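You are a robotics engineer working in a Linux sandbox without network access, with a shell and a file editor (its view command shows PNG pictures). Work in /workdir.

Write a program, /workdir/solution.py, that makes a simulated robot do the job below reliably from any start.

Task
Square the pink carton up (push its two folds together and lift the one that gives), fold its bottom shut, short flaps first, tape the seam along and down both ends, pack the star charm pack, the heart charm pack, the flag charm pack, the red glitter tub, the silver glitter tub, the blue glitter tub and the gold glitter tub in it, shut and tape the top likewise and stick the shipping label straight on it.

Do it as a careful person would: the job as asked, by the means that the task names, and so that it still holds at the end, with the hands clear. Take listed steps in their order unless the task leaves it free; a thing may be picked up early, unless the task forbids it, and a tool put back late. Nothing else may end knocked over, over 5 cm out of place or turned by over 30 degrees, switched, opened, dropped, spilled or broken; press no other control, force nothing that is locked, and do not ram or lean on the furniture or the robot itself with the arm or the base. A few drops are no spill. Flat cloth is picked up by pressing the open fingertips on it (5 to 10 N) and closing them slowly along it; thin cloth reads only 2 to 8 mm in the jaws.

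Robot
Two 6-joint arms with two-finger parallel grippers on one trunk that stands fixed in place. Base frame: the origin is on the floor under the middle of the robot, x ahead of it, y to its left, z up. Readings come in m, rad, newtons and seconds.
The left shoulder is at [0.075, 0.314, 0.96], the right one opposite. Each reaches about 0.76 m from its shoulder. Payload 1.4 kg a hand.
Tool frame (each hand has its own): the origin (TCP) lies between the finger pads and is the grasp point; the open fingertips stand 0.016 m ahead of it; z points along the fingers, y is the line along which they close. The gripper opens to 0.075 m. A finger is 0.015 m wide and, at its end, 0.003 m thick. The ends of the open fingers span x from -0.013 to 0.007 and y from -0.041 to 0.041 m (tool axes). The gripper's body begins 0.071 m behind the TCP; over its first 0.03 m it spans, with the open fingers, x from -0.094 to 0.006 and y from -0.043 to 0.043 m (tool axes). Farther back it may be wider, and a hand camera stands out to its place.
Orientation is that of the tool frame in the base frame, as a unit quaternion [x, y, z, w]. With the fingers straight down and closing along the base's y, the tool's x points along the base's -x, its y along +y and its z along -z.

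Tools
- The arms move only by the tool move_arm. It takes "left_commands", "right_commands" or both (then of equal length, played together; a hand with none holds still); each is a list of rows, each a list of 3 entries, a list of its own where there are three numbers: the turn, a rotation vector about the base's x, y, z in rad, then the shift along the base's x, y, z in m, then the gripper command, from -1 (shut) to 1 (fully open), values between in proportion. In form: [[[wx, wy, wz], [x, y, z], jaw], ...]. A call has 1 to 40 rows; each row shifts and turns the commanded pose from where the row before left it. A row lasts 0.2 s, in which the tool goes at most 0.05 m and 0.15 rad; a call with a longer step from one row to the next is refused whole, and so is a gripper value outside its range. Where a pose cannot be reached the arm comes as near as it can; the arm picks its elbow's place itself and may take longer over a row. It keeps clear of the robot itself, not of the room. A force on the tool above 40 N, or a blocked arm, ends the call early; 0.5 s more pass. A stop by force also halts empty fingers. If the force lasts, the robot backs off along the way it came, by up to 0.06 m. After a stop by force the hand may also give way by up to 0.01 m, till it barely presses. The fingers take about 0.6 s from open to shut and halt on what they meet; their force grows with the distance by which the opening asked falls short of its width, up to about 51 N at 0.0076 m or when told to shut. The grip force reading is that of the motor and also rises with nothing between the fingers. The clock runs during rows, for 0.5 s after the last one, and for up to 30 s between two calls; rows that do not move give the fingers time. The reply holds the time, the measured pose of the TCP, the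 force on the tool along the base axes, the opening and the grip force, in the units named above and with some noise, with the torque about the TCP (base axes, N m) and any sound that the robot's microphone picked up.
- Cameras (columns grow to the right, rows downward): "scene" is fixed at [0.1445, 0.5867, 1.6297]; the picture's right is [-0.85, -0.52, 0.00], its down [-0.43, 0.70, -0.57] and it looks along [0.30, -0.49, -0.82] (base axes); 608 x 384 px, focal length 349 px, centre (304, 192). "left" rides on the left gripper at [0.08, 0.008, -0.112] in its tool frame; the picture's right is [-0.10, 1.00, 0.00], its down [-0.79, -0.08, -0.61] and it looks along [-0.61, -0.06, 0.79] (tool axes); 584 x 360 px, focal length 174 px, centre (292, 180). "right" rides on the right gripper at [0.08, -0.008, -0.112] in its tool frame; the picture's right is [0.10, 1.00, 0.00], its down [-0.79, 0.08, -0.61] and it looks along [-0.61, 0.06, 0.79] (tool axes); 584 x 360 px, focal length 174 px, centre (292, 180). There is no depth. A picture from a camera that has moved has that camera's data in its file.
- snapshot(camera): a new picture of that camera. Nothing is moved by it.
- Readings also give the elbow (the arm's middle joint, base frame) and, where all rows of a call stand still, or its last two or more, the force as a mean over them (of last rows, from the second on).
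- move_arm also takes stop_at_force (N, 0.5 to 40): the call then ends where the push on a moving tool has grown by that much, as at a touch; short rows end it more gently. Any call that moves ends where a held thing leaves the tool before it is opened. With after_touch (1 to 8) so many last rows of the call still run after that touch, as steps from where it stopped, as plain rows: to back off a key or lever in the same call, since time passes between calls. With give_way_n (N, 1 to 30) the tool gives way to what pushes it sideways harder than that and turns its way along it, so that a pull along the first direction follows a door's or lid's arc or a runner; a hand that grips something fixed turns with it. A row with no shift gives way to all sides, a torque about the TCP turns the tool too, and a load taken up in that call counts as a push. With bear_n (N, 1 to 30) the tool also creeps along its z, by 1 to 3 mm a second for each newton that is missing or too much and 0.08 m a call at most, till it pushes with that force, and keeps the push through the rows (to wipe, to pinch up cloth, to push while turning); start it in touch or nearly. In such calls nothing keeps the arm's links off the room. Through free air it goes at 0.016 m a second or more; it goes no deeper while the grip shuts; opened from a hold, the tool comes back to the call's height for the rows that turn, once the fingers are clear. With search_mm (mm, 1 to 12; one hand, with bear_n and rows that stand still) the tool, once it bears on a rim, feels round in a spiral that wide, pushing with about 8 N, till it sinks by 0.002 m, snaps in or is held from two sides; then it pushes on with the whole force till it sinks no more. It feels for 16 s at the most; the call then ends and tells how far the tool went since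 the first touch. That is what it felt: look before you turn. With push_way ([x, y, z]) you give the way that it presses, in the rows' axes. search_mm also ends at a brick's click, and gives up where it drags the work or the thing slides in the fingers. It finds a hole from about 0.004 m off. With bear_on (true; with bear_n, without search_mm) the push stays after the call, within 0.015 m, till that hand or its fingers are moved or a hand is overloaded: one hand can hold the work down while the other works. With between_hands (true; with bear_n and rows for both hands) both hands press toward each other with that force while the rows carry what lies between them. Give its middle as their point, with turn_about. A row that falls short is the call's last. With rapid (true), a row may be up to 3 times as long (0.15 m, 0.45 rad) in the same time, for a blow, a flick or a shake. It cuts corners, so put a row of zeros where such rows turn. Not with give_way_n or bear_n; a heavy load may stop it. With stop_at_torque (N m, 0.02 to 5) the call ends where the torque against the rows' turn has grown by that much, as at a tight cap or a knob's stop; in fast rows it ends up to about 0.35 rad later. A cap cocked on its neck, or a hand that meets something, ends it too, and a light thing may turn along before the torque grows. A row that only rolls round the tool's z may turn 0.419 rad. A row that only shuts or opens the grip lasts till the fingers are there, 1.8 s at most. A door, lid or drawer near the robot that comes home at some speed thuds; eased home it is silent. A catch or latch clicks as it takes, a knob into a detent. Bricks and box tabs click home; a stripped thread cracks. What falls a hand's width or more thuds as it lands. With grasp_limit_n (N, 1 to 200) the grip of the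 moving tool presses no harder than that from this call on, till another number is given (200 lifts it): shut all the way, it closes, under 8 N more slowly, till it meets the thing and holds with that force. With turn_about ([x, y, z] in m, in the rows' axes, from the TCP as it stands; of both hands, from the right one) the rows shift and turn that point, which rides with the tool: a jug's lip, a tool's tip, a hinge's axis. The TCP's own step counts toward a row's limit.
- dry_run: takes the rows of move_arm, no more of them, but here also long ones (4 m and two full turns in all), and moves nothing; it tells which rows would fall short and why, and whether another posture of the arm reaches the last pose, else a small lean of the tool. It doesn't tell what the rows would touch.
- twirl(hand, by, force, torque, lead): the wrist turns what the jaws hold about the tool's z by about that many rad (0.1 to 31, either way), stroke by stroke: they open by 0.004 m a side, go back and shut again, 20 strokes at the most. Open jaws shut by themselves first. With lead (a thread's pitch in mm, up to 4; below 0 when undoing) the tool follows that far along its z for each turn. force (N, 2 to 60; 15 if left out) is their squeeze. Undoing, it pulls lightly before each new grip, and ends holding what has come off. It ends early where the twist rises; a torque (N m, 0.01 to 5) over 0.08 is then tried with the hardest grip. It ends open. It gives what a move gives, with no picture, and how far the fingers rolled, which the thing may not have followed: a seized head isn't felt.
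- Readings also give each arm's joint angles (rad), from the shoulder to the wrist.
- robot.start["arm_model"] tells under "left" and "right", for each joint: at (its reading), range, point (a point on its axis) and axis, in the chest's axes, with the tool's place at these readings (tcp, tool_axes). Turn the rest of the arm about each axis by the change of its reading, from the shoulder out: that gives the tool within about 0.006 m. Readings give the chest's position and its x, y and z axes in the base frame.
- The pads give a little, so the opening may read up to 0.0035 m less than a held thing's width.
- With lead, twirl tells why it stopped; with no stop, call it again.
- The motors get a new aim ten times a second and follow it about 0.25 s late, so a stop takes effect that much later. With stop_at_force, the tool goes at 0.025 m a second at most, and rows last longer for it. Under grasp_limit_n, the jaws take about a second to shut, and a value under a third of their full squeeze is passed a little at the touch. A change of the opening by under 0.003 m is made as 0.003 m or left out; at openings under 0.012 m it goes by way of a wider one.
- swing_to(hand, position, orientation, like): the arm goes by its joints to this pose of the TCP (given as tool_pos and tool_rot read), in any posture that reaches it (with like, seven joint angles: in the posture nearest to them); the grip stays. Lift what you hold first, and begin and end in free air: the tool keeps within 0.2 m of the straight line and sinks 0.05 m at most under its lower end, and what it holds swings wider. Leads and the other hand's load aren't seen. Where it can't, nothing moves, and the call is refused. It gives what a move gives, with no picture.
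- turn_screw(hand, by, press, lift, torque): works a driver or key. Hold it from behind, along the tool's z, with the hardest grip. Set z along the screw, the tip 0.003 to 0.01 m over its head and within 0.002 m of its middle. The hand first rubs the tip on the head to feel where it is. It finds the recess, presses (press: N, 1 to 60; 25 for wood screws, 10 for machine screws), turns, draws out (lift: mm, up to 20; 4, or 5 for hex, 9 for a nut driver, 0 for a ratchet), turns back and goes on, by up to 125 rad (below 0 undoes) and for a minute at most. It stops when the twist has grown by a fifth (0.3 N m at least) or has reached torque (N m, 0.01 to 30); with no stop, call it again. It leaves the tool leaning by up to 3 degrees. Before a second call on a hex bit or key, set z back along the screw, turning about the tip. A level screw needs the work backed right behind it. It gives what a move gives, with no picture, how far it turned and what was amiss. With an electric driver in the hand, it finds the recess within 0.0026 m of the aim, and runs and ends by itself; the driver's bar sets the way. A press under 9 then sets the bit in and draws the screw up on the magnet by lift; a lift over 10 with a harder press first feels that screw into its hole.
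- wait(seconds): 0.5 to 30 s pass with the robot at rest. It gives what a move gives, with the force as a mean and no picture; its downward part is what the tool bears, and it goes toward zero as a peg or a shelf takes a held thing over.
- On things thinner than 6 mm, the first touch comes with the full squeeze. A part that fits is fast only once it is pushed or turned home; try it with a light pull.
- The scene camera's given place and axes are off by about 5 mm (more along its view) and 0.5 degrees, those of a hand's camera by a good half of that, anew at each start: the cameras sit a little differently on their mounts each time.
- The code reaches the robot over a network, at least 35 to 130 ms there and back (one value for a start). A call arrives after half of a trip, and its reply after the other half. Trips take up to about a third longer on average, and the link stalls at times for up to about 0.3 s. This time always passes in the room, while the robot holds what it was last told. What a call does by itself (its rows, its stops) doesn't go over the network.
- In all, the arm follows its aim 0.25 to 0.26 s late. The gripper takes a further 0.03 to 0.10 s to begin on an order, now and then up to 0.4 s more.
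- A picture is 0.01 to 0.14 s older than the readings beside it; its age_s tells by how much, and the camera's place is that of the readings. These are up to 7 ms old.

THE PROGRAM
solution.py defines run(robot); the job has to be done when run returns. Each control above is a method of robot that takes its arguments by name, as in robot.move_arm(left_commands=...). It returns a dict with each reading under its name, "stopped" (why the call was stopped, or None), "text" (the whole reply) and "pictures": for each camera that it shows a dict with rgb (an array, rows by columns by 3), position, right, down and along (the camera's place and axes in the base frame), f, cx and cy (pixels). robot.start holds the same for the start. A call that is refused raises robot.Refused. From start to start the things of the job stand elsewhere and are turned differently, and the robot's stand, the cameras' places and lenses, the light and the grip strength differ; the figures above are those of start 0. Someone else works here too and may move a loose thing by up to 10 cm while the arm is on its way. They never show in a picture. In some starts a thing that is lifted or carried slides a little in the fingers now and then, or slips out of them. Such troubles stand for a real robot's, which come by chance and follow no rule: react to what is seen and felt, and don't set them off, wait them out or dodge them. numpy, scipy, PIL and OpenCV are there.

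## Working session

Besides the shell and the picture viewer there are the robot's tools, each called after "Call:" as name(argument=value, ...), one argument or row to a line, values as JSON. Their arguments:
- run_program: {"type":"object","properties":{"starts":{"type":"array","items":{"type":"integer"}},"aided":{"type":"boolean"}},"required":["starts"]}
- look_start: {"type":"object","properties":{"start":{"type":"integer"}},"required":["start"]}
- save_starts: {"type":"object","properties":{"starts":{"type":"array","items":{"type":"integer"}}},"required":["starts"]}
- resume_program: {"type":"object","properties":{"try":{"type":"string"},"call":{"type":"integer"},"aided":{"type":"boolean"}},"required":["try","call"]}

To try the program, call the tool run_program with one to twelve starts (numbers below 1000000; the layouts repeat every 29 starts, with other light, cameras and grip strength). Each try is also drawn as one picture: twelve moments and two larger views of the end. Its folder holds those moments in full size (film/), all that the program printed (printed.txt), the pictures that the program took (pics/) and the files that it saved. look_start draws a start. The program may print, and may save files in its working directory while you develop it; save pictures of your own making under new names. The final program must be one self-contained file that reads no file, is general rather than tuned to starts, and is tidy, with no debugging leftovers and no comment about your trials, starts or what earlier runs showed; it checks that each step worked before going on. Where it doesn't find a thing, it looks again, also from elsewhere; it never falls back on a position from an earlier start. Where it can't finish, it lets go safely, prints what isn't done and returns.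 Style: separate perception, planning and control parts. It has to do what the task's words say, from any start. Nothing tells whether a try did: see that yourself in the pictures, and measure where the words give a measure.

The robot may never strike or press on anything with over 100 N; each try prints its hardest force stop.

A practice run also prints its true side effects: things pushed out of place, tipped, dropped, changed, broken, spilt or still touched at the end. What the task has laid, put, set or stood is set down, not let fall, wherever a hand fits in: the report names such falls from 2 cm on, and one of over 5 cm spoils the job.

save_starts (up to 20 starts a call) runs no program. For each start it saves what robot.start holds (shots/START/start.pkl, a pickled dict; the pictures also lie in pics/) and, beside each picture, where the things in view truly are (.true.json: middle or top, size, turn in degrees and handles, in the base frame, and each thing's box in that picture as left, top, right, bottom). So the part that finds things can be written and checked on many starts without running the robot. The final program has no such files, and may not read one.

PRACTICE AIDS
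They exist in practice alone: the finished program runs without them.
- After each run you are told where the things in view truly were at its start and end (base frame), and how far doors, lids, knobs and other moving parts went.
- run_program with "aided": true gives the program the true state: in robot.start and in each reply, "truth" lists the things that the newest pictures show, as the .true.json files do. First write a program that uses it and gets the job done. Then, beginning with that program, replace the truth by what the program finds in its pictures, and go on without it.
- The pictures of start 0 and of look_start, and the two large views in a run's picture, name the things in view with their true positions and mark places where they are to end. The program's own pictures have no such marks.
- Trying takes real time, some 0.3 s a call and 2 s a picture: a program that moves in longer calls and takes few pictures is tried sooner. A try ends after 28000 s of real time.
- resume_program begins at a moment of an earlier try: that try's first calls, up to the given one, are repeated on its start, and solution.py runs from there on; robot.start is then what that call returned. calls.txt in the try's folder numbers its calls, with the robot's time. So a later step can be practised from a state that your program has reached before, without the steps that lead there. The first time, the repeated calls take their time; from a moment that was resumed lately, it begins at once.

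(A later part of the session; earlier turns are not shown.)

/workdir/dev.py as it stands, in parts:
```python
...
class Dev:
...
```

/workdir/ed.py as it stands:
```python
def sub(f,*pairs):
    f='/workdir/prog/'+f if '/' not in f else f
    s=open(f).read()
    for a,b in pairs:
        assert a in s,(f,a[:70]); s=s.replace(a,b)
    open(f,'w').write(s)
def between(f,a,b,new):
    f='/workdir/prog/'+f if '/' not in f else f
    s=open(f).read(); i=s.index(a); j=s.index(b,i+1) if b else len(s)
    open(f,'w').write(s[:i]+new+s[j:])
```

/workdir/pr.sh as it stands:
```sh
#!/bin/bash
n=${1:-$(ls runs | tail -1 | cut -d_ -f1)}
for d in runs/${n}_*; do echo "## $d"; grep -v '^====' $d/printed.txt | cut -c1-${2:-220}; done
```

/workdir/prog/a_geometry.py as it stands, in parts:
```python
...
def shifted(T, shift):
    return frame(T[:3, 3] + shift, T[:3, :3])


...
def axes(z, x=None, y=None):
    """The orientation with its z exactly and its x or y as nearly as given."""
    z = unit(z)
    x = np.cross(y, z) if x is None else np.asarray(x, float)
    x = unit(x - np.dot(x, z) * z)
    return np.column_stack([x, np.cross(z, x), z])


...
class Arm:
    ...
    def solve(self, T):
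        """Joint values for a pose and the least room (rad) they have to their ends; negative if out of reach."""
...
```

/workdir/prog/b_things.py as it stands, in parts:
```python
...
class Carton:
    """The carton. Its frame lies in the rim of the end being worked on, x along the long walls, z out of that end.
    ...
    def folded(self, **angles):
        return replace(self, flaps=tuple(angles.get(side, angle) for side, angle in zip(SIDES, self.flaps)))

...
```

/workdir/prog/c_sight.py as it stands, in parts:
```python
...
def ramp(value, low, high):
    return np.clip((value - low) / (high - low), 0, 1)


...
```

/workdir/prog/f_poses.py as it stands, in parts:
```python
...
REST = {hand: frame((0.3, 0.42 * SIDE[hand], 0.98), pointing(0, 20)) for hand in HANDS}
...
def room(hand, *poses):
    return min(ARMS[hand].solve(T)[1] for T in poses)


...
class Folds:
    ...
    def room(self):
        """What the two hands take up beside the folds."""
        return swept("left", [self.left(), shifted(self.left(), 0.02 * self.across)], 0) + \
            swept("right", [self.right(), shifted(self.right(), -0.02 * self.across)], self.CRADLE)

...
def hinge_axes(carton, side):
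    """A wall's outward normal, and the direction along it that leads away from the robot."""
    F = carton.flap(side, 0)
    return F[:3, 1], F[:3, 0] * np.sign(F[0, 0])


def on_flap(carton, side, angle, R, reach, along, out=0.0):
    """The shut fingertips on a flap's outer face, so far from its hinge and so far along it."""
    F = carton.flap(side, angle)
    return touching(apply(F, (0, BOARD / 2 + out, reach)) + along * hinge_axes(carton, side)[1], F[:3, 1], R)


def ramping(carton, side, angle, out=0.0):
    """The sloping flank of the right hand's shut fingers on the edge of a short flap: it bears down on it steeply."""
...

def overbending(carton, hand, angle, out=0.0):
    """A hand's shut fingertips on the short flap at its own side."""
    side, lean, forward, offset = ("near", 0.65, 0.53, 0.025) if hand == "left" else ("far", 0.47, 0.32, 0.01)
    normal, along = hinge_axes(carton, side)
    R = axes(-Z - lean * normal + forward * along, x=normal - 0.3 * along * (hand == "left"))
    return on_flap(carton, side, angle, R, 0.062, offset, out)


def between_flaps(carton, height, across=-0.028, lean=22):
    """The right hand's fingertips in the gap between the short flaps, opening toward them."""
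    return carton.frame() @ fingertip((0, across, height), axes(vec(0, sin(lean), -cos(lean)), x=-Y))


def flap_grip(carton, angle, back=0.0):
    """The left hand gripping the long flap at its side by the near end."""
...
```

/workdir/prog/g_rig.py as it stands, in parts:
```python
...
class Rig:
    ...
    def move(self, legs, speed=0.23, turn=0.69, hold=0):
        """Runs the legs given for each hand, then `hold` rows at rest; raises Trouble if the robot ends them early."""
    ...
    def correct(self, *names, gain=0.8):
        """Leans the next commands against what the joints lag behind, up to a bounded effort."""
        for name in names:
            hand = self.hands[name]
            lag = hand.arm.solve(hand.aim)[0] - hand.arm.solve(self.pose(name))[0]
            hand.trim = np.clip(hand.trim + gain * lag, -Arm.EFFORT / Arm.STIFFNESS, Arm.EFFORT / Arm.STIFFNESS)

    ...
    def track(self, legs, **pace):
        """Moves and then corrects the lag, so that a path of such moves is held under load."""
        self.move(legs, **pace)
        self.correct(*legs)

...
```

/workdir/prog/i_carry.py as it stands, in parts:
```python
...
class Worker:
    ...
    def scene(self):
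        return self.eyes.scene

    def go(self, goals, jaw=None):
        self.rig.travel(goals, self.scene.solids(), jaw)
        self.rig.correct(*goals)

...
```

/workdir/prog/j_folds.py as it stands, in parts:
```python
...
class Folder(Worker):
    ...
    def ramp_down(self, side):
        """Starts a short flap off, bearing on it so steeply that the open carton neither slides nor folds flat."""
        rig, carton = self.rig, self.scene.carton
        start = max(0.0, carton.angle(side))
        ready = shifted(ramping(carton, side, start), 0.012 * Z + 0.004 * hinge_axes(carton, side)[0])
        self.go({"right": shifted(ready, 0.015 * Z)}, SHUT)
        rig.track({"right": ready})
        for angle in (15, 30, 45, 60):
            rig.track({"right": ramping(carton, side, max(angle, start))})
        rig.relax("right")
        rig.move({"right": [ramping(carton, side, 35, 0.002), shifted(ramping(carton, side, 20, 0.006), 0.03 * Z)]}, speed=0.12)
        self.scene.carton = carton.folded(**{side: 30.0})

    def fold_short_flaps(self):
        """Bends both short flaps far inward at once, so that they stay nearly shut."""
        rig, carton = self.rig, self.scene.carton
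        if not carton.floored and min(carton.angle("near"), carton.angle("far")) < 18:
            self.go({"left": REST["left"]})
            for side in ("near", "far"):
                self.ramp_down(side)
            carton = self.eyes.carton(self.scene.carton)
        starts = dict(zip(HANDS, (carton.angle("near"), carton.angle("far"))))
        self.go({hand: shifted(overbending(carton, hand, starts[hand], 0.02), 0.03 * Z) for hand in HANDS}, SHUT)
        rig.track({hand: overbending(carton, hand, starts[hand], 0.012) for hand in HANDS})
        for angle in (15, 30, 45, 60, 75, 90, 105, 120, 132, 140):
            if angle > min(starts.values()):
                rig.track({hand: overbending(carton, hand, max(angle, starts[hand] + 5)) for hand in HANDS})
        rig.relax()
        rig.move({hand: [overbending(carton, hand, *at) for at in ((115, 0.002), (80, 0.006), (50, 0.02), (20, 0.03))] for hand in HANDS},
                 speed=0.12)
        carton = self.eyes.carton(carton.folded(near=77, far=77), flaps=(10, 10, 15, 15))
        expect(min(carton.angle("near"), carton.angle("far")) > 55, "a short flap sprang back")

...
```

```bash
cd /workdir; sed -n 38,73p src/exp2.py; for n in 021 024 025; do ./pr.sh $n 250 | head -24; done
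```

```text
def ramp_pose(b,side,a,R,ell,t=0,out=0,width=0.075):
    F=b.flap(side,a); u,w=F[:3,2],F[:3,1]; n=b.flap(side)[:3,1]; e=F[:3,0]*np.sign(F[0,0])
    E=F[:3,3]+width*u+0.002*w+t*e
    r=R@vec(-np.sin(43*D),0,-np.cos(43*D))
    if r@w<0: r=r/np.linalg.norm(r-(r@e)*e); c=E-ell*r
    else: c=E-ell*u
    c=c+max(0,-0.015*(R[:,0]@w))*w+out*w
    return frame(c,R)@frame([0.008,0,-0.016])
def ramp_fold(g,b,side,top,pitch=14,t=0.01,a0=0,hand='right',lean=20):
    n=b.flap(side)[:3,1]; e=np.cross(n,Z); e*=np.sign(e[0])
    R=lambda a: axes(-Z+e*np.tan(pitch*D)+n*np.tan(np.interp(a,[80,115],[lean,0])*D),x=n-0.25*e*(n[1]>0))
    P=lambda a,out=0: ramp_pose(b,side,a,R(a),np.interp(a,[0,63,90,140],[0.010,0.012,0.008,0.006]),t,out)
    A=shifted(P(a0),0.012*Z+0.004*n)
    g.move(**{hand:[-1]+g.sweep(hand,shifted(A,0.015*Z))+[A]}); g.log('ready',[hand]); g.correct(hand)
    an=[a for a in (15,30,45,60,70,80,90,100,110,120,128) if a0<=a<top]+[top]
    for a in an:
        g.track(**{hand:[P(a)]})
        if a in (60,80,100,120,top): g.look('left'); g.log(f'{side}{a:.0f}',[hand])
    g.relax(); g.move(**{hand:[P(top-25,0.002),P(top-55,0.006),shifted(P(top-55,0.006),0.06*Z)]},speed=0.12); g.look('left'); g.log('back',[hand])
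def box_near(g,yaw):
    b=true_box(g); f=g.truth['pink carton']; b.yaw=wrap(f['yaw']+180-yaw,360)+yaw
    b.c=(np.array(f['centre'])-rot(Z,(b.yaw+b.shear)*D)@Y*SHORT/2)[:2]; return b
def press2(F,R,s,t,out=0.0):
    w=F[:3,1]; low=min(w@R@(c-TIP) for c in CORNERS[:4]); e=F[:3,0]*np.sign(F[0,0])
    return frame(F[:3,3]+s*F[:3,2]+t*e+(0.002+out-low)*w,R)@frame(-TIP)
def overbend(g,b,start,top=140,lean=(33,25),side=(28,12),t=(0.025,0.01),s=0.062):
    P={}
    for h,name,l,sd,tt in zip(HANDS,('near','far'),lean,side,t):
        n=b.flap(name)[:3,1]; e=np.cross(n,Z); e*=np.sign(e[0]); R=axes(-Z-n*np.tan(l*D)+e*np.tan(sd*D),x=n-0.3*e*(h=='left'))
        P[h]=lambda a,out=0,name=name,R=R,tt=tt: press2(b.flap(name,a),R,s,tt,out)
    g.move(**{h:[-1]+g.sweep(h,shifted(P[h](a0,0.015),0.025*Z))+[P[h](a0,0.012)] for h,a0 in zip(HANDS,start)}); g.log('ready')
    for h in HANDS: g.correct(h)
    for a in [a for a in (45,60,75,90,105,120,132) if min(start)<a<top]+[top]:
        g.track(**{h:[P[h](max(a,a0+5))] for h,a0 in zip(HANDS,start)})
        if a in (60,90,120,top): g.look('scene'); g.log(f'at{a}')
    g.relax(); g.move(**{h:[P[h](top-25,0.002),P[h](top-60,0.006),P[h](top-90,0.02)] for h in HANDS},speed=0.12); g.look('left'); g.look('right'); g.look('scene'); g.log('back')
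## runs/021_start6
resumed True
{'c': array([ 0.4463, -0.2167]), 'yaw': -91.42474781641602, 'shear': -8.700000000000003, 'rim': 0.917}
[79.5] ready  r(435,-118,990) e(-4,-1,-8) F(3,2,0) | C[0.521, -0.23, 0.866] y93 t90 bbf=-14 bw=99 fbf=-2 lbf=26 rbf=31 rw=81
[81.3] near60 r(433,-139,951) e(-2,4,-4) F(2,2,5) | C[0.521, -0.231, 0.866] y93 t90 bbf=-14 bw=99 fbf=-2 lbf=26 rbf=62 rw=81
[82.8] near90 r(439,-125,940) e(5,20,9) F(-2,3,9) | C[0.521, -0.231, 0.866] y93 t90 bbf=-14 bw=99 fbf=-2 lbf=26 rbf=65 rw=81
[84.2] near120 r(452,-124,925) e(17,22,16) F(-3,0,15) | C[0.529, -0.252, 0.865] y92 t89 bbf=-15 btf=-6 bw=99 fbf=-2 ftf=13 rbf=58 rw=81
[85.2] near135 r(459,-123,917) e(24,21,20) F(-2,0,20) | C[0.538, -0.251, 0.863] y92 t89 bbf=-15 btf=-8 bw=99 fbf=-2 ftf=18 rbf=60 rw=81
[87.1] back   r(439,-142,1009) e(5,3,-6) F(0,1,-1) | C[0.52, -0.28, 0.866] y95 t90 bbf=-15 bw=97 fbf=-2 lbf=26 rbf=34 rw=83
[93.9] ready  r(438,-379,1002) e(-4,2,-3) F(0,0,2) | C[0.52, -0.28, 0.866] y95 t90 bbf=-15 bw=97 fbf=-2 lbf=26 lw=83 rbf=34 rw=83
[96.1] far60  r(445,-344,954) e(-3,1,-4) F(-1,-2,5) | C[0.525, -0.274, 0.866] y95 t90 bbf=-15 bw=94 fbf=-2 lbf=63 lw=86 rbf=34
[97.5] far90  r(443,-354,936) e(-1,-12,5) F(2,-2,9) | C[0.524, -0.253, 0.866] y95 t90 bbf=-15 bw=93 fbf=-2 lbf=66 lw=87 rbf=33
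[99.1] far120 r(458,-362,925) e(14,-21,16) F(-2,-3,18) | C[0.534, -0.248, 0.864] y95 t89 bbf=-15 btf=-8 bw=93 fbf=-2 ftf=14 lbf=64 lw=87
[100.2] far135 r(463,-362,918) e(19,-19,21) F(-3,-1,22) | C[0.542, -0.248, 0.863] y95 t89 bbf=-15 btf=-11 bw=93 fbf=-2 ftf=19 lbf=64 lw=87
[102.0] back   r(449,-339,1011) e(5,3,-4) F(0,0,-2) | C[0.532, -0.211, 0.866] y94 t90 bbf=-15 bw=95 fbf=-2 lbf=34 lw=85 rbf=33 rw=85
[102.0] end    l(285,6,1013) e(0,-1,0) F(1,0,1) r(449,-339,1011) e(5,3,-4) F(0,0,-2) | C[0.532, -0.211, 0.866] y94 t90 bbf=-15 bw=95 fbf=-2 lbf=34 lw=85 rbf=33
                                                                                                                                                                                                                                                          
## runs/024_start6
resumed True
[140.5] grip   r(372,-123,958) e(-7,1,-11) F(-2,-1,0) P(-17,-20,46) | C[0.52, -0.144, 0.876] y81 t94 bbf=-20 bw=93 fbf=-1 lbf=77 lw=87 rbf=73 rw=87
[146.7] turned r(400,-232,957) e(-16,1,-12) F(-5,0,-2) P(0,-11,43) | C[0.517, -0.139, 0.866] y84 t90 bbf=-19 bw=93 fbf=-1 lbf=77 lw=87 rbf=73
[147.9] free   r(418,-245,999) e(1,1,-13) F(1,0,-1) P(-6,-14,55) | C[0.517, -0.139, 0.866] y84 t90 bbf=-19 bw=93 fbf=-1 lbf=77 lw=87 rbf=73
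{'c': array([ 0.442 , -0.1274]), 'yaw': -96.0, 'shear': -2.799999999999997, 'rim': 0.917}
UNREACHABLE left [ 0.378 -0.011  1.012] [ 0.66  0.66  0.82  1.58  1.02 -1.61] -0.05
UNREACHABLE right [ 0.321 -0.081  0.999] [0.82 0.11 1.64 1.33 2.03 2.13] -0.07
STOP None [('right hand o', 'row 11 (row 11: the arm would meet the other arm; short by 0.004 m and 0.035 rad)')]
[151.2] ready  l(378,5,1016) e(0,0,0) F(-3,3,-3) P(0,0,0) r(331,-103,986) e(0,0,0) F(3,3,1) P(0,0,0) | C[0.491, -0.15, 0.866] y76 t90 bbf=-19 btf=1 bw=93 fbf=-1 lbf=77 lw=87 rbf=73 rw=87
UNREACHABLE left [ 0.39  -0.013  1.028] [ 0.66  0.66  0.76  1.55  1.04 -1.5 ] -0.02
UNREACHABLE right [ 0.352 -0.083  0.99 ] [0.76 0.1  1.71 1.16 2.05 2.06] -0.0
STOP None [('left hand ou', 'row 1 (row 1: the arm would meet the other arm; short by 0.016 m and 0.035 rad)'), ('right hand o', 'row 1 (row 1: the arm would meet the other arm; short by 0.004 m and 0.052 rad)')]
UNREACHABLE left [ 0.385 -0.011  1.027] [ 0.66  0.66  0.77  1.57  1.04 -1.52] -0.04
UNREACHABLE right [ 0.367 -0.083  0.99 ] [0.74 0.14 1.67 1.15 2.07 2.09] -0.03
STOP None [('left hand ou', 'row 1 (row 1: the arm would meet the other arm; short by 0.015 m and 0.035 rad)'), ('right hand o', 'row 1 (row 1: the arm would meet the other arm; short by 0.003 m and 0.052 rad)')]
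[152.8] at20   l(374,8,1016) e(0,0,0) F(-6,4,-4) P(0,0,0) r(332,-103,986) e(0,0,0) F(3,2,2) P(0,0,0) | C[0.491, -0.15, 0.866] y76 t90 bbf=-19 btf=1 bw=93 fbf=-1 lbf=77 lw=87 rbf=73 rw=87
UNREACHABLE left [ 0.384 -0.012  1.026] [ 0.66  0.65  0.77  1.57  1.04 -1.52] -0.03
UNREACHABLE right [ 0.383 -0.083  0.984] [0.72 0.18 1.66 1.11 2.08 2.09] -0.04
STOP None [('left hand ou', 'row 1 (row 1: the arm would meet the other arm; short by 0.016 m and 0.035 rad)'), ('right hand o', 'row 1 (row 1: the arm would meet the other arm; short by 0.005 m and 0.052 rad)')]
UNREACHABLE left [ 0.383 -0.012  1.025] [ 0.66  0.65  0.79  1.56  1.04 -1.52] -0.02
UNREACHABLE right [ 0.391 -0.083  0.976] [0.7  0.2  1.66 1.08 2.08 2.08] -0.02
STOP None [('left hand ou', 'row 1 (row 1: the arm would meet the other arm; short by 0.016 m and 0.035 rad)'), ('right hand o', 'row 1 (row 1: the arm would meet the other arm; short by 0.006 m and 0.052 rad)')]
[154.4] at55   l(374,8,1016) e(0,0,0) F(-4,2,-3) P(0,0,0) r(332,-103,986) e(0,0,0) F(3,2,1) P(0,0,0) | C[0.491, -0.15, 0.866] y76 t90 bbf=-19 btf=1 bw=93 fbf=-1 lbf=77 lw=87 rbf=73 rw=87
## runs/025_start6
resumed True
[128.8] start  l(485,-57,980) e(4,-1,-2) F(0,0,-3) T(-0.1,-0.2,-4.2,0.5,-0.2,-0.1) r(465,-223,973) e(0,1,-12) F(0,0,-1) T(0.8,-4.5,-7.9,0.4,0.2,0.0) | C[0.547, -0.137, 0.866] y88 t90 bbf=-18 bw=93 fbf=-2 lbf=94 lw=87 rbf=74 rw=87
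{'stopped': None, 'text': 'right hand would fall short: row 2 (row 2: joint 4 at its end (1 is at the shoulder); short by 0.675 m and 0.0 rad; no clear posture reaches the last pose from here)', 'right hand would fall short': 'row 2 (row 2: joint 4 a
[129.8] up     l(487,-59,1016) e(5,-3,4) F(-5,4,-2) T(-0.2,2.7,-5.5,0.7,-0.1,-0.1) r(466,-224,1007) e(1,1,-7) F(-4,0,-1) T(1.9,-1.9,-6.8,0.3,0.3,0.1) | C[0.547, -0.137, 0.866] y88 t90 bbf=-18 bw=93 fbf=-2 lbf=94 lw=87 rbf=74 rw=87
[130.6] sync   l(485,-36,1030) e(4,-1,-2) F(0,0,-2) T(-0.1,-1.1,-2.0,0.3,-0.2,-0.1) r(462,-224,1006) e(-3,0,-8) F(-5,-1,-2) T(1.9,-2.8,-5.1,-0.1,0.3,0.1) | C[0.547, -0.137, 0.866] y88 t90 bbf=-18 bw=93 fbf=-2 lbf=94 lw=87 rbf=74 rw=87
[131.4] sync   l(484,-36,1030) e(2,0,-2) F(-1,1,-2) T(-0.4,-1.0,-1.4,0.2,-0.2,-0.1) r(469,-244,1036) e(4,1,1) F(-4,-1,-1) T(-0.2,-0.0,0.2,0.3,0.0,-0.1) | C[0.547, -0.137, 0.866] y88 t90 bbf=-18 bw=93 fbf=-2 lbf=94 lw=87 rbf=74 rw=87
[139.6] above  r(358,-123,1030) e(-1,0,-1) F(2,0,2) T(1.1,-1.6,1.1,-0.1,0.1,0.2) | C[0.547, -0.137, 0.866] y88 t90 bbf=-18 bw=93 fbf=-2 lbf=94 lw=87 rbf=74 rw=87
[142.6] grip   r(378,-126,970) e(-1,-1,1) F(0,0,2) T(0.9,0.9,0.8,-0.2,0.0,-0.0) | C[0.546, -0.137, 0.866] y88 t90 bbf=-19 bw=93 fbf=-1 lbf=92 lw=87 rbf=74 rw=87
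[148.7] turned r(420,-231,972) e(4,2,3) F(4,-2,7) T(0.8,0.7,2.6,0.5,0.5,-0.3) | C[0.44, -0.056, 0.934] y176 t111 bbf=2 bw=91 fbf=-1 lbf=77 lw=89 rbf=73 rw=89
[149.6] free   r(423,-245,1012) e(6,2,-1) F(-4,0,-1) T(-2.3,3.1,-5.1,0.7,-0.1,-0.2) | C[0.474, -0.062, 0.866] y170 t90 bbf=-11 btf=2 bw=93 fbf=-1 lbf=77 lw=87 rbf=73 rw=87
{'c': array([ 0.4572, -0.136 ]), 'yaw': -10.0, 'shear': -2.799999999999997, 'rim': 0.917}
[152.4] ready  l(429,-23,990) e(-5,2,0) F(0,1,1) T(0.4,0.4,2.6,-0.5,0.2,0.1) r(466,-259,985) e(-2,0,3) F(0,0,2) T(-0.7,0.8,3.2,-0.3,-0.1,0.1) | C[0.474, -0.062, 0.866] y170 t90 bbf=-11 btf=2 bw=93 fbf=-1 lbf=77 lw=87 rbf=73 rw=87
[154.3] at20   l(431,-57,987) e(3,3,-1) F(-4,6,-3) T(0.2,-0.3,1.8,-0.4,-0.2,0.1) r(480,-213,986) e(3,-5,-2) F(-3,-3,0) T(0.8,0.3,-0.0,-0.0,-0.3,0.2) | C[0.436, -0.059, 0.866] y-171 t90 bbf=2 bw=91 fbf=7 lbf=77 lw=89 rbf=73 rw=89
[156.6] at55   l(405,-74,955) e(-17,18,-12) F(-3,7,5) T(1.2,1.4,-1.0,-2.9,-0.6,0.0) r(503,-190,973) e(21,-13,5) F(4,-10,5) T(4.9,0.6,5.6,1.5,-1.7,0.5) | C[0.409, -0.077, 0.866] y-149 t90 bbf=11 bw=90 fbf=8 ftf=7 lbf=77 lw=90 rbf=73 rw=90
STOP stopped in row 2 (right hand): the force on the tool passed its limit at 41 N (the reading []
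[158.8] at82   l(398,-72,942) e(0,0,0) F(-6,8,-1) T(0.0,0.0,0.0,0.0,0.0,0.0) r(513,-188,964) e(0,0,0) F(-4,-6,6) T(0.0,0.0,0.0,0.0,0.0,0.0) | C[0.409, -0.077, 0.866] y-148 t90 bbf=11 bw=90 fbf=9 ftf=8 lbf=77 lw=90 rbf=74 rw=90
STOP stopped in row 7 (right hand): the force on the tool passed its limit at 48 N (the reading []
[161.0] at91   l(398,-73,936) e(0,0,0) F(-7,9,4) T(0.0,0.0,0.0,0.0,0.0,0.0) r(520,-188,955) e(0,0,0) F(-4,-8,9) T(0.0,0.0,0.0,0.0,0.0,0.0) | C[0.41, -0.078, 0.866] y-147 t90 bbf=11 bw=90 fbf=9 ftf=8 lbf=77 lw=90 rbf=74 rw=90
[163.8] hold   l(405,-103,919) e(-9,19,-14) F(-9,18,16) T(2.8,2.4,5.1,-3.1,-1.1,-0.3) r(545,-213,956) e(25,-25,1) F(6,-17,3) T(3.8,-1.7,0.3,1.3,-1.7,0.5) | C[0.441, -0.093, 0.865] y-152 t91 bbf=12 bw=90 fbf=10 lbf=78 lw=90 rbf=75 rw=90
[164.8] alone  l(406,-105,918) e(-8,16,-15) F(-11,19,16) T(2.6,0.9,6.5,-3.0,-1.0,-0.3) r(533,-204,979) e(49,-40,-7) F(12,-20,-3) T(6.6,-1.3,-8.4,3.0,-3.0,0.8) | C[0.443, -0.096, 0.866] y-152 t89 bbf=12 bw=90 fbf=11 ftf=-10 lbf=78 rbf=75 rw=90
                                                                                                                                                                                                                                                          
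```

```bash
cd /workdir; cat > solution.py <<'E'
import sys; sys.path.insert(0,'/workdir')
from dev import *
def run(robot): Dev(robot,verbose=('flaps',),peek=('flaps',)).run()
E
```

```text
(no output)
```

Call:
resume_program(
  try="040_start10",
  call=146,
  aided=true,
)

```text
start 10: the program ran to its end; ended at 263 s after 51 calls; force stops 1, the hardest at 46 N; side effects: parcel left bottom is still touched; parcel right bottom is still touched; picture: runs/041_start10/film.png
truly, at the start (base frame, m): pink carton middle [0.525, -0.135, 0.742], turned -90.0 degrees; star charm pack middle [0.608, 0.064, 0.753], turned 97.0 degrees; pink carton inside top [0.48, -0.135, 0.818], turned -90.0 degrees; heart charm pack middle [0.48, 0.141, 0.753], turned 152.0 degrees; flag charm pack middle [0.499, 0.049, 0.753], turned 60.0 degrees; red glitter tub middle [0.576, 0.169, 0.758], turned -143.0 degrees; silver glitter tub middle [0.391, 0.151, 0.758], turned -126.0 degrees; blue glitter tub middle [0.662, 0.222, 0.758], turned -32.0 degrees; gold glitter tub middle [0.388, 0.042, 0.758], turned 94.0 degrees; shipping label middle [0.673, 0.12, 0.815], turned -90.0 degrees; pink carton left bottom flap middle [0.44, -0.1, 0.748], turned to 0.0 degrees (shut 90.0, open 0.0); pink carton front bottom flap middle [0.436, -0.135, 0.742], turned to 0.0 degrees (shut 90.0, open 0.0); pink carton back bottom flap middle [0.436, -0.285, 0.751], turned to 0.0 degrees (shut 90.0, open 0.0); ball of twine middle [0.5, 0.35, 0.775], turned 40.0 degrees; pink carton left wall middle [0.525, -0.1, 0.748], turned to 2.0 degrees (shut 90.0, open 0.0); pink carton right bottom flap middle [0.44, -0.32, 0.744], turned to -0.0 degrees (shut 90.0, open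 0.0)
truly, at the end (base frame, m): pink carton middle [0.61, -0.177, 0.862], turned 101.0 degrees; silver glitter tub middle [0.391, 0.151, 0.758], turned -126.0 degrees; shipping label middle [0.673, 0.12, 0.815], turned -90.0 degrees; pink carton left bottom flap middle [0.558, -0.26, 0.944], turned to 29.6 degrees (shut 90.0, open 0.0); pink carton right bottom flap middle [0.51, -0.093, 0.928], turned to 64.0 degrees (shut 90.0, open 0.0); pink carton left wall middle [0.554, -0.279, 0.864], turned to 73.0 degrees (shut 90.0, open 0.0); pink carton back bottom flap middle [0.44, -0.166, 0.95], turned to -30.9 degrees (shut 90.0, open 0.0); pink carton front bottom flap middle [0.617, -0.175, 0.951], turned to -7.1 degrees (shut 90.0, open 0.0); pink carton right wall middle [0.512, -0.06, 0.864], turned to 73.0 degrees (shut 90.0, open 0.0); pink carton back wall middle [0.457, -0.162, 0.866], turned to 107.0 degrees (shut 90.0, open 0.0); pink carton left top flap middle [0.552, -0.281, 0.78], turned to -2.8 degrees (shut 90.0, open 0.0); pink carton right top flap middle [0.51, -0.061, 0.78], turned to 1.7 degrees (shut 90.0, open 0.0); pink carton back top flap middle [0.454, -0.163, 0.778], turned to -0.8 degrees (shut 90.0, open 0.0); carton leaflet middle [0.764, -0.23, 0.887], turned -90.0 degrees; label feeder middle [0.711, 0.12, 0.777], turned -90.0 degrees; blue tape gun middle [0.427, -0.642, 0.769], turned 26.0 degrees
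truly, parts that move: pink carton left bottom flap turns from 90 (shut) to 0 (open) degrees: 0 at the start, 0 to 29.6 on the way, 29.6 at the end; pink carton front bottom flap turns from 90 (shut) to 0 (open) degrees: 0 at the start, -7.6 to 1 on the way, -7.1 at the end; pink carton back bottom flap turns from 90 (shut) to 0 (open) degrees: 0 at the start, -38.1 to 0 on the way, -30.9 at the end; pink carton left wall turns from 90 (shut) to 0 (open) degrees: 2 at the start, 2 to 135.1 on the way, 73 at the end; pink carton right bottom flap turns from 90 (shut) to 0 (open) degrees: -0 at the start, -0 to 64 on the way, 64 at the end; pink carton right wall turns from 90 (shut) to 0 (open) degrees: 2 at the start, 2 to 135.1 on the way, 73 at the end; pink carton back wall turns from 90 (shut) to 0 (open) degrees: 178 at the start, 45 to 178 on the way, 107 at the end; pink carton left top flap turns from 90 (shut) to 0 (open) degrees: 0 at the start, -3.7 to 0 on the way, -2.8 at the end
                                                                                                                                                                                                                                                                                                                                                                                                                                                                                                                                                                                                                                                                                                                                                                                                                                                                                                                                                                                                                                                                                                                                                                                                                                                                                                                                                                                                                                               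                                                                                                                                                                                                                                                                                                                                                                                                                                                                                                                                                                                                                                                                                                                                                                                                                                                                                                                                                                                                                                                                                                                                                   .
```

```bash
cd /workdir; ./pr.sh 041 250
```

```text
## runs/041_start10
[226] ramp_down:68 r(471,-46,1009) e(-2,-1,-2) F(1,1,2) w0 | C(565,-178,866) y95 t90 bbf=-17 bw=98 rw=82
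[228] ramp_down:70 r(475,-62,1001) e(3,5,3) F(4,4,4) w0 | C(567,-178,866) y95 t90 bbf=-17 bw=98 rbf=4 rw=82
[229] ramp_down:70 r(477,-78,998) e(6,7,8) F(2,3,6) w0 | C(568,-183,866) y95 t90 bbf=-17 bw=97 rbf=12 rw=83
[230] ramp_down:70 r(476,-98,988) e(6,3,9) F(-1,-1,10) w0 | C(570,-182,867) y95 t90 bbf=-17 bw=97 rbf=33 rw=83
[231] ramp_down:70 r(466,-120,957) e(-3,-7,-7) F(-2,1,3) w0 | C(565,-202,866) y96 t90 bbf=-17 bw=100 rbf=57 rw=80
[233] ramp_down:72 r(475,-65,1031) e(3,3,4) F(-5,-2,-1) w0 | C(566,-204,866) y95 t90 bbf=-17 bw=100 rbf=26 rw=80
[240] ramp_down:68 r(490,-302,1011) e(-4,-1,-2) F(1,1,1) w0 | C(566,-204,866) y95 t90 bbf=-17 bw=100 lw=80 rbf=26
[241] ramp_down:70 r(496,-279,998) e(1,-1,-1) F(-5,-4,0) w0 | C(566,-204,866) y95 t90 bbf=-17 bw=100 lw=80 rbf=26
[242] ramp_down:70 r(500,-259,992) e(4,1,0) F(-5,-2,-3) w0 | C(566,-204,866) y95 t90 bbf=-17 bw=100 lw=80 rbf=26
[243] ramp_down:70 r(496,-246,981) e(-2,-1,1) F(-5,-2,-2) w0 | C(566,-204,866) y95 t90 bbf=-17 bw=100 lw=80 rbf=26
[244] ramp_down:70 r(497,-232,966) e(-1,0,1) F(-3,-1,0) w0 | C(566,-204,866) y95 t90 bbf=-17 bw=100 lw=80 rbf=26
[245] ramp_down:72 r(499,-277,1028) e(4,1,0) F(1,0,-2) w0 | C(566,-204,866) y95 t90 bbf=-17 bw=100 lw=80 rbf=26
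   carton [1, 2, 3] (490,-198) y-85 l10 f(5,-18,17,6) a0.81 n244 err(0,1,1) 0.3 | C(566,-204,866) y95 t90 bbf=-17 bw=100 lw=80 rbf=26 rw=80
[253] fold_short_flaps:85 l(497,-75,986) e(-2,4,-5) F(4,-3,2) w0 r(495,-328,987) e(-8,2,-4) F(4,-2,1) w0 | C(566,-204,866) y95 t90 bbf=-17 bw=100 lw=80 rbf=26 rw=80
[254] fold_short_flaps:88 l(500,-100,991) e(2,-4,4) F(-7,5,-2) w0 r(508,-307,990) e(3,1,1) F(6,-2,2) w0 | C(569,-189,866) y97 t90 bbf=-17 bw=101 lw=79 rbf=28 rw=79
[255] fold_short_flaps:88 l(498,-106,986) e(1,-1,2) F(-7,8,-2) w0 r(511,-293,990) e(4,-2,5) F(4,-3,4) w0 | C(570,-189,866) y97 t90 bbf=-17 bw=106 lbf=8 lw=74 rbf=36 rw=74
[256] fold_short_flaps:88 l(498,-117,975) e(2,3,2) F(-6,9,0) w0 r(509,-280,978) e(1,-4,2) F(1,-4,4) w0 | C(576,-186,866) y99 t90 bbf=-19 bw=109 lbf=14 lw=71 rbf=49 rw=71
[258] fold_short_flaps:88 l(502,-124,963) e(7,7,3) F(-6,9,9) w0 r(507,-272,961) e(-2,-8,-1) F(-1,-6,3) w0 | C(587,-183,866) y102 t90 bbf=-31 bw=112 fbf=-5 lbf=18 lw=68 rbf=59 rw=68
[259] fold_short_flaps:88 l(508,-127,958) e(14,11,10) F(0,10,16) w0 r(507,-271,948) e(-2,-14,0) F(-2,-12,7) w0 | C(595,-181,865) y102 t89 bbf=-32 btf=-4 bw=111 fbf=-6 lbf=22 lw=69 rbf=61 rw=69
[260] fold_short_flaps:88 l(516,-130,952) e(22,12,19) F(1,16,19) w0 r(515,-272,936) e(6,-18,3) F(-3,-17,11) w0 | C(604,-179,862) y102 t89 bbf=-33 btf=-9 bw=110 fbf=-7 lbf=26 ltf=-4 lw=70 rbf=62 rw=70
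[261] fold_short_flaps:88 l(515,-130,941) e(21,11,23) F(2,18,25) w0 r(517,-272,927) e(7,-18,8) F(-11,-18,22) w0 | C(605,-179,862) y102 t89 bbf=-35 btf=-9 bw=109 fbf=-8 lbf=28 ltf=-4 lw=71 rbf=63 rw=71
      ! {'stopped': 'stopped in row 1 (right hand): the force on the tool passed its limit at 46 N (the readings are from after the stop); the commanded pose is now the measured 
[262] fold_short_flaps:88 l(527,-126,953) e(0,0,0) F(-5,11,7) w0 r(522,-280,931) e(0,0,0) F(-2,-5,9) w0 | C(610,-177,862) y101 t88 bbf=-31 bw=107 fbf=-7 lbf=30 ltf=-3 lw=73 rbf=64 rw=73
TROUBLE fold the bottom's short flaps : the arm was stopped: stopped in row 1 (right hand): the force on the tool passed its limit at 46 N (the readings are from after the stop); the commanded pose is now the measured one @ ['fold_short_flaps:88', 't
C(610,-177,862) y101 t88 bbf=-31 bw=107 fbf=-7 lbf=30 ltf=-3 lw=73 rbf=64 rw=73
                                                                                                                                                                                                                                                          
```

```bash
cd /workdir; python3 - <<'E'
from ed import *
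sub('j_folds.py',('''        for angle in (15, 30, 45, 60):
            rig.track({"right": ramping(carton, side, max(angle, start))})
''','''        for angle in (12, 24, 36, 48, 58):
            rig.move({"right": (ramping(carton, side, max(angle, start)), -4 * Z)})
            rig.correct("right", gain=0.5)
'''),('''        self.scene.carton = carton.folded(**{side: 30.0})
''','''        self.eyes.carton(carton.folded(**{side: 28.0}), flaps=(8, 8, 2, 2))
'''),('''            self.go({"left": REST["left"]})
            for side in ("near", "far"):
                self.ramp_down(side)
            carton = self.eyes.carton(self.scene.carton)
''','''            for side in ("far", "near"):
                self.go({"left": REST["left"]})
                self.ramp_down(side)
            carton = self.scene.carton
'''))
sub('f_poses.py',("return on_flap(carton, side, angle, R, 0.062, offset, out)","return on_flap(carton, side, angle, R, 0.065, offset, out)"))
E
```

```text
(no output)
```

Call:
resume_program(
  try="040_start10",
  call=146,
  aided=true,
)

```text
start 10: the program ran to its end; ended at 258 s after 41 calls; force stops 0; side effects: none; picture: runs/042_start10/film.png
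truly, at the start (base frame, m): pink carton middle [0.525, -0.135, 0.742], turned -90.0 degrees; star charm pack middle [0.608, 0.064, 0.753], turned 97.0 degrees; pink carton inside top [0.48, -0.135, 0.818], turned -90.0 degrees; heart charm pack middle [0.48, 0.141, 0.753], turned 152.0 degrees; flag charm pack middle [0.499, 0.049, 0.753], turned 60.0 degrees; red glitter tub middle [0.576, 0.169, 0.758], turned -143.0 degrees; silver glitter tub middle [0.391, 0.151, 0.758], turned -126.0 degrees; blue glitter tub middle [0.662, 0.222, 0.758], turned -32.0 degrees; gold glitter tub middle [0.388, 0.042, 0.758], turned 94.0 degrees; shipping label middle [0.673, 0.12, 0.815], turned -90.0 degrees; pink carton left bottom flap middle [0.44, -0.1, 0.748], turned to 0.0 degrees (shut 90.0, open 0.0); pink carton front bottom flap middle [0.436, -0.135, 0.742], turned to 0.0 degrees (shut 90.0, open 0.0); pink carton back bottom flap middle [0.436, -0.285, 0.751], turned to 0.0 degrees (shut 90.0, open 0.0); ball of twine middle [0.5, 0.35, 0.775], turned 40.0 degrees; pink carton left wall middle [0.525, -0.1, 0.748], turned to 2.0 degrees (shut 90.0, open 0.0); pink carton right bottom flap middle [0.44, -0.32, 0.744], turned to -0.0 degrees (shut 90.0, open 0.0)
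truly, at the end (base frame, m): pink carton middle [0.577, -0.192, 0.866], turned 92.0 degrees; pink carton inside top [0.5, -0.195, 0.911], turned 92.0 degrees; heart charm pack middle [0.483, 0.187, 0.753], turned 153.0 degrees; flag charm pack middle [0.409, 0.246, 0.753], turned 60.0 degrees; red glitter tub middle [0.576, 0.169, 0.758], turned -143.0 degrees; silver glitter tub middle [0.391, 0.151, 0.758], turned -126.0 degrees; blue glitter tub middle [0.662, 0.222, 0.758], turned -32.0 degrees; gold glitter tub middle [0.542, 0.245, 0.758], turned 154.0 degrees; shipping label middle [0.673, 0.12, 0.815], turned -90.0 degrees; pink carton back bottom flap middle [0.413, -0.178, 0.954], turned to -17.2 degrees (shut 90.0, open 0.0); pink carton right bottom flap middle [0.494, -0.09, 0.947], turned to 26.3 degrees (shut 90.0, open 0.0); pink carton left bottom flap middle [0.507, -0.28, 0.947], turned to 26.3 degrees (shut 90.0, open 0.0); pink carton back wall middle [0.424, -0.177, 0.866], turned to 98.1 degrees (shut 90.0, open 0.0); pink carton right wall middle [0.496, -0.073, 0.866], turned to 81.9 degrees (shut 90.0, open 0.0); pink carton front bottom flap middle [0.578, -0.192, 0.955], turned to -1.4 degrees (shut 90.0, open 0.0); pink carton left wall middle [0.505, -0.296, 0.866], turned to 81.9 degrees (shut 90.0, open 0.0)
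truly, parts that move: pink carton left bottom flap turns from 90 (shut) to 0 (open) degrees: 0 at the start, 0 to 56.8 on the way, 26.3 at the end; pink carton front bottom flap turns from 90 (shut) to 0 (open) degrees: 0 at the start, -3.2 to 0.9 on the way, -1.4 at the end; pink carton back bottom flap turns from 90 (shut) to 0 (open) degrees: 0 at the start, -17.2 to 0 on the way, -17.2 at the end; pink carton left wall turns from 90 (shut) to 0 (open) degrees: 2 at the start, 2 to 85.8 on the way, 81.9 at the end; pink carton right bottom flap turns from 90 (shut) to 0 (open) degrees: -0 at the start, -0 to 56.8 on the way, 26.3 at the end; pink carton right wall turns from 90 (shut) to 0 (open) degrees: 81.8 at the start, 81 to 85.8 on the way, 81.9 at the end; pink carton back wall turns from 90 (shut) to 0 (open) degrees: 98.2 at the start, 94.2 to 99 on the way, 98.1 at the end; pink carton right top flap turns from 90 (shut) to 0 (open) degrees: 0 at the start, 0 to 0 on the way, 0 at the end
                                                                                                                                                                                                                                                                                                                                                                                                                                                                                                                                                                                                                                                                                                                                                                                                                                                                                                                                                                                                                                                                                                                                                                                                                                                                                                                                                                                                                                     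                                                                                                                                                                                                                                                                                                                                                                                                                                                                                                                                                                                                                                                                                                                                                                                                                                                                                                                                                                                                                                                                                                                                                             .
```

```bash
cd /workdir; ./pr.sh 042 250
```

```text
## runs/042_start10
[225] ramp_down:68 r(491,-301,1013) e(-3,0,0) F(0,0,1) w0 | C(565,-178,866) y95 t90 bbf=-17 bw=98 lw=82
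[226] ramp_down:70 r(494,-286,1002) e(-1,-4,2) F(-6,-2,5) w0 | C(565,-178,866) y95 t90 bbf=-17 bw=98 lw=82
[227] ramp_down:70 r(497,-272,1000) e(1,-5,5) F(-5,-4,6) w0 | C(568,-178,866) y95 t90 bbf=-17 bw=99 lbf=11 lw=81 rw=81
[228] ramp_down:70 r(498,-260,995) e(1,-6,8) F(-5,-1,11) w0 | C(568,-178,866) y95 t90 bbf=-17 bw=99 lbf=23 lw=81 rw=81
[229] ramp_down:70 r(501,-238,975) e(3,4,-2) F(0,1,8) w0 | C(574,-178,866) y93 t90 bbf=-17 bw=96 fbf=-3 ftf=3 lbf=48 lw=84 rw=84
[230] ramp_down:70 r(499,-229,963) e(1,4,-4) F(-1,-1,5) w0 | C(575,-168,866) y92 t90 bbf=-17 bw=94 lbf=57 lw=86 rw=86
[232] ramp_down:73 r(498,-276,1027) e(3,2,-2) F(0,0,-1) w0 | C(575,-167,866) y92 t90 bbf=-17 bw=95 lbf=26 lw=85 rw=85
   carton [1, 2, 3] (500,-162) y-88 l5 f(1,-19,2,30) a0.87 n257 err(2,1,1) 0.1 | C(575,-167,866) y92 t90 bbf=-17 bw=95 lbf=26 lw=85 rw=85
[246] ramp_down:68 r(489,-34,1013) e(0,1,2) F(2,0,2) w0 | C(575,-167,866) y92 t90 bbf=-17 bw=95 lbf=26 rw=85
[246] ramp_down:70 r(489,-48,999) e(0,4,1) F(1,1,8) w0 | C(576,-167,866) y92 t90 bbf=-17 bw=95 lbf=26 lw=85 rbf=3 rw=85
[248] ramp_down:70 r(490,-62,997) e(3,5,3) F(2,3,9) w0 | C(577,-167,866) y92 t90 bbf=-17 bw=94 lbf=26 lw=86 rbf=14 rw=86
[249] ramp_down:70 r(490,-79,990) e(3,2,4) F(2,-1,10) w0 | C(578,-167,866) y92 t90 bbf=-17 bw=94 lbf=26 lw=86 rbf=28 rw=86
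[250] ramp_down:70 r(486,-100,970) e(-1,-7,-6) F(3,1,3) w0 | C(576,-171,866) y92 t90 bbf=-17 bw=95 lbf=26 lw=85 rbf=52 rw=85
[251] ramp_down:70 r(482,-106,958) e(-4,-5,-7) F(4,2,3) w0 | C(574,-187,866) y93 t90 bbf=-17 bw=98 lbf=26 rbf=57 rw=82
[252] ramp_down:73 r(490,-54,1031) e(2,3,4) F(-5,-2,-1) w0 | C(577,-192,866) y92 t90 bbf=-17 bw=98 lbf=26 rbf=26 rw=82
   carton [4, 5, 6] (502,-184) y-88 l8 f(2,-20,28,30) a0.77 n224 err(1,0,1) 0.3 | C(577,-192,866) y92 t90 bbf=-17 bw=98 lbf=26 lw=82 rbf=26 rw=82
TROUBLE fold the bottom's short flaps : the left hand can't reach where it has to go @ ['fold_short_flaps:85', 'go:19', 'travel:191', 'expect:18']
C(577,-192,866) y92 t90 bbf=-17 bw=98 lbf=26 lw=82 rbf=26 rw=82
                                                                                                                                                                                                                                                          
```

```bash
cd /workdir; cat t28.py | head -12; cat > t31.py <<'E'
from dry import *
def lim(h,T):
    q,r=ARMS[h].solve(T); return np.round(q,2),round(r,2)
import f_poses
for place,yaw in (((0.502,-0.184),-88),((0.5,-0.165),-85),((0.42,-0.165),-85),((0.52,-0.2),-90)):
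  c=Carton(vec(*place),yaw,8)
  for h in HANDS:
    print(place,h,lim(h,shifted(overbending(c,h,28,0.02),0.03*Z)),lim(h,overbending(c,h,28)),lim(h,overbending(c,h,140)))
E
python3 t31.py
```

```text
import sys,pickle,time; sys.path.insert(0,'/workdir/prog')
from g_rig import *
np.set_printoptions(precision=2,suppress=True,linewidth=200)
def lim(h,T):
    a=ARMS[h]; q,r=a.solve(T); m=np.r_[q-a.LOW,a.HIGH-q]; k=m.argmin()
    return '%5.2f%s'%(r,('q%d%s'%(k%6+1,'-+'[k//6]) if m[k]<r+1e-6 else 'far'))
if __name__=='__main__':
 for x in (0.42,0.5):
  for y in (-0.18,-0.12):
   for phi in (-100,-90,-80):
    c=Carton(vec(x,y),phi); L=lambda h,Ts:' '.join(lim(h,T) for T in Ts)
    print(x,y,phi,'stand',L('right',[standing_grip(c,t,b,z) for t,b,z in((17,.03,.055),(15,0,.008),(0,0,.007),(0,0,.057))]),
(0.502, -0.184) left (array([ 0.68,  1.01,  0.24,  1.21,  1.37, -0.74]), np.float64(-0.15)) (array([ 0.71,  0.96,  0.51,  0.99,  1.39, -0.72]), np.float64(0.17)) (array([ 0.74,  0.96,  0.94,  0.57,  1.41, -0.69]), np.float64(0.6))
(0.502, -0.184) right (array([-0.05,  0.42,  1.16,  1.23,  1.17, -1.51]), np.float64(0.3)) (array([-0.  ,  0.39,  1.35,  1.04,  1.18, -1.47]), np.float64(0.49)) (array([ 0.06,  0.46,  1.69,  0.62,  1.2 , -1.4 ]), np.float64(0.65))
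(0.5, -0.165) left (array([ 0.67,  0.81,  0.62,  1.03,  1.4 , -0.71]), np.float64(0.28)) (array([ 0.69,  0.79,  0.81,  0.85,  1.41, -0.68]), np.float64(0.47)) (array([ 0.73,  0.86,  1.11,  0.48,  1.44, -0.66]), np.float64(0.77))
(0.5, -0.165) right (array([-0.  ,  0.44,  1.12,  1.25,  1.16, -1.52]), np.float64(0.29)) (array([ 0.04,  0.41,  1.32,  1.06,  1.18, -1.48]), np.float64(0.48)) (array([ 0.1 ,  0.47,  1.66,  0.64,  1.2 , -1.42]), np.float64(0.64))
(0.42, -0.165) left (array([ 0.78,  0.45,  1.21,  0.79,  1.47, -0.62]), np.float64(0.75)) (array([ 0.81,  0.49,  1.31,  0.65,  1.49, -0.59]), np.float64(0.89)) (array([ 0.85,  0.63,  1.52,  0.3 ,  1.51, -0.57]), np.float64(1.18))
(0.42, -0.165) right (array([-0.01,  0.11,  1.55,  1.15,  1.16, -1.52]), np.float64(0.39)) (array([ 0.05,  0.1 ,  1.73,  0.97,  1.18, -1.47]), np.float64(0.57)) (array([ 0.12,  0.19,  2.05,  0.52,  1.21, -1.39]), np.float64(0.67))
(0.52, -0.2) left (array([ 0.67,  1.04,  0.24,  1.19,  1.35, -0.77]), np.float64(-0.35)) (array([ 0.7 ,  1.11,  0.24,  1.12,  1.36, -0.75]), np.float64(-0.26)) (array([ 0.74,  1.17,  0.53,  0.77,  1.39, -0.72]), np.float64(0.19))
(0.52, -0.2) right (array([-0.08,  0.49,  1.06,  1.26,  1.17, -1.51]), np.float64(0.27)) (array([-0.04,  0.46,  1.26,  1.07,  1.18, -1.47]), np.float64(0.47)) (array([ 0.02,  0.51,  1.61,  0.65,  1.2 , -1.41]), np.float64(0.65))
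```

```bash
cd /workdir; python3 - <<'E'
from ed import *
between('f_poses.py','def overbending(','def between_flaps(','''def overbending(carton, hand, angle, out=0.0):
    """A hand's shut fingertips on the short flap at its own side; the hand leans further where it has far to reach."""
    side, lean, forward, offset = ("near", 0.65, 0.53, 0.025) if hand == "left" else ("far", 0.47, 0.32, 0.01)
    normal, along = hinge_axes(carton, side)
    for ease in np.arange(0, 0.5, 0.02):
        R = axes(-Z - (lean + ease * ramp(angle, 130, 70)) * normal + (forward + ease) * along,
                 x=normal - 0.3 * along * (hand == "left"))
        T = on_flap(carton, side, angle, R, 0.065, offset, out)
        if room(hand, T) > 0.25:
            break
    return T


''')
sub('j_folds.py',("(12, 24, 36, 48, 58)","(12, 24, 35, 44, 52)"),
("shifted(overbending(carton, hand, starts[hand], 0.02), 0.03 * Z)","overbending(carton, hand, starts[hand], 0.035)"))
E
cat > t31.py <<'E'
from dry import *
from t28 import lim
for place,yaw in (((0.502,-0.184),-88),((0.5,-0.165),-85),((0.42,-0.165),-85),((0.52,-0.2),-90)):
  c=Carton(vec(*place),yaw,8)
  for h in HANDS:
    print(place,h,[lim(h,overbending(c,h,*a)) for a in ((28,0.035),(28,0),(90,0),(140,0),(20,0.03))])
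E
python3 t31.py
```

```text
(0.502, -0.184) left [' 0.31far', ' 0.28far', ' 0.28far', ' 0.60far', ' 0.39far']
(0.502, -0.184) right [' 0.39q4+', ' 0.49q4+', ' 0.69q6-', ' 0.65q6-', ' 0.39q4+']
(0.5, -0.165) left [' 0.56far', ' 0.47far', ' 0.48far', ' 0.77far', ' 0.61far']
(0.5, -0.165) right [' 0.38q4+', ' 0.48q4+', ' 0.68q6-', ' 0.64q6-', ' 0.38q4+']
(0.42, -0.165) left [' 0.86q4+', ' 0.89q4+', ' 0.97far', ' 1.18far', ' 0.87q4+']
(0.42, -0.165) right [' 0.46q4+', ' 0.57q4+', ' 0.72q6-', ' 0.67q6-', ' 0.46q4+']
(0.52, -0.2) left [' 0.31far', ' 0.27far', ' 0.28far', ' 0.26far', ' 0.32far']
(0.52, -0.2) right [' 0.36q4+', ' 0.47q4+', ' 0.69q6-', ' 0.65q6-', ' 0.37q4+']
```

Call:
resume_program(
  try="040_start10",
  call=146,
  aided=true,
)

```text
start 10: the program ran to its end; ended at 347 s after 151 calls; force stops 0; side effects: parcel is still touched; picture: runs/043_start10/film.png
truly, at the start (base frame, m): pink carton middle [0.525, -0.135, 0.742], turned -90.0 degrees; star charm pack middle [0.608, 0.064, 0.753], turned 97.0 degrees; pink carton inside top [0.48, -0.135, 0.818], turned -90.0 degrees; heart charm pack middle [0.48, 0.141, 0.753], turned 152.0 degrees; flag charm pack middle [0.499, 0.049, 0.753], turned 60.0 degrees; red glitter tub middle [0.576, 0.169, 0.758], turned -143.0 degrees; silver glitter tub middle [0.391, 0.151, 0.758], turned -126.0 degrees; blue glitter tub middle [0.662, 0.222, 0.758], turned -32.0 degrees; gold glitter tub middle [0.388, 0.042, 0.758], turned 94.0 degrees; shipping label middle [0.673, 0.12, 0.815], turned -90.0 degrees; pink carton left bottom flap middle [0.44, -0.1, 0.748], turned to 0.0 degrees (shut 90.0, open 0.0); pink carton front bottom flap middle [0.436, -0.135, 0.742],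 turned to 0.0 degrees (shut 90.0, open 0.0); pink carton back bottom flap middle [0.436, -0.285, 0.751], turned to 0.0 degrees (shut 90.0, open 0.0); ball of twine middle [0.5, 0.35, 0.775], turned 40.0 degrees; pink carton left wall middle [0.525, -0.1, 0.748], turned to 2.0 degrees (shut 90.0, open 0.0); pink carton right bottom flap middle [0.44, -0.32, 0.744], turned to -0.0 degrees (shut 90.0, open 0.0)
truly, at the end (base frame, m): pink carton middle [0.469, -0.132, 0.866], turned -176.0 degrees; pink carton inside top [0.473, -0.209, 0.911], turned -176.0 degrees; flag charm pack middle [0.409, 0.246, 0.753], turned 60.0 degrees; red glitter tub middle [0.576, 0.169, 0.758], turned -143.0 degrees; silver glitter tub middle [0.391, 0.151, 0.758], turned -126.0 degrees; blue glitter tub middle [0.662, 0.222, 0.758], turned -32.0 degrees; shipping label middle [0.673, 0.12, 0.815], turned -90.0 degrees; pink carton front bottom flap middle [0.47, -0.148, 0.952], turned to 23.8 degrees (shut 90.0, open 0.0); pink carton right bottom flap middle [0.399, -0.214, 0.918], turned to 82.3 degrees (shut 90.0, open 0.0); pink carton right wall middle [0.361, -0.216, 0.866], turned to 89.5 degrees (shut 90.0, open 0.0); pink carton back bottom flap middle [0.477, -0.274, 0.953], turned to 18.0 degrees (shut 90.0, open 0.0); pink carton front top flap middle [0.469, -0.132, 0.778], turned to -0.2 degrees (shut 90.0, open 0.0); pink carton left bottom flap middle [0.547, -0.204, 0.917], turned to 84.0 degrees (shut 90.0, open 0.0); pink carton right top flap middle [0.361, -0.216, 0.782], turned to 0.0 degrees (shut 90.0, open 0.0); pink carton back wall middle [0.477, -0.286, 0.866], turned to 90.5 degrees (shut 90.0, open 0.0); pink carton left wall middle [0.585, -0.202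, 0.866], turned to 89.5 degrees (shut 90.0, open 0.0)
truly, parts that move: pink carton left bottom flap turns from 90 (shut) to 0 (open) degrees: 0 at the start, 0 to 128.4 on the way, 84 at the end; pink carton front bottom flap turns from 90 (shut) to 0 (open) degrees: 0 at the start, -4.7 to 69.2 on the way, 23.8 at the end; pink carton back bottom flap turns from 90 (shut) to 0 (open) degrees: 0 at the start, -20.9 to 29.7 on the way, 18 at the end; pink carton left wall turns from 90 (shut) to 0 (open) degrees: 2 at the start, 2 to 92 on the way, 89.5 at the end; pink carton right bottom flap turns from 90 (shut) to 0 (open) degrees: -0 at the start, -0 to 141.1 on the way, 82.3 at the end; pink carton right wall turns from 90 (shut) to 0 (open) degrees: 81.8 at the start, 79.2 to 92 on the way, 89.5 at the end; pink carton back wall turns from 90 (shut) to 0 (open) degrees: 98.2 at the start, 88 to 100.8 on the way, 90.5 at the end; pink carton right top flap turns from 90 (shut) to 0 (open) degrees: 0 at the start, 0 to 0 on the way, 0 at the end
                                                                                                                                                                                                                                                                                                                                                                                                                                                                                                                                                                                                                                                                                                                                                                                                                                                                                                                                                                                                                                                                                                                                                                                                                                                                                                                                                                              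                                                                                                                                                                                                                                                                                                                                                                                                                                                                                                                                                                                                                                                                                                                                                                                                                                                                                                                                                                                                                                                                                                                                                                                                                    .
```

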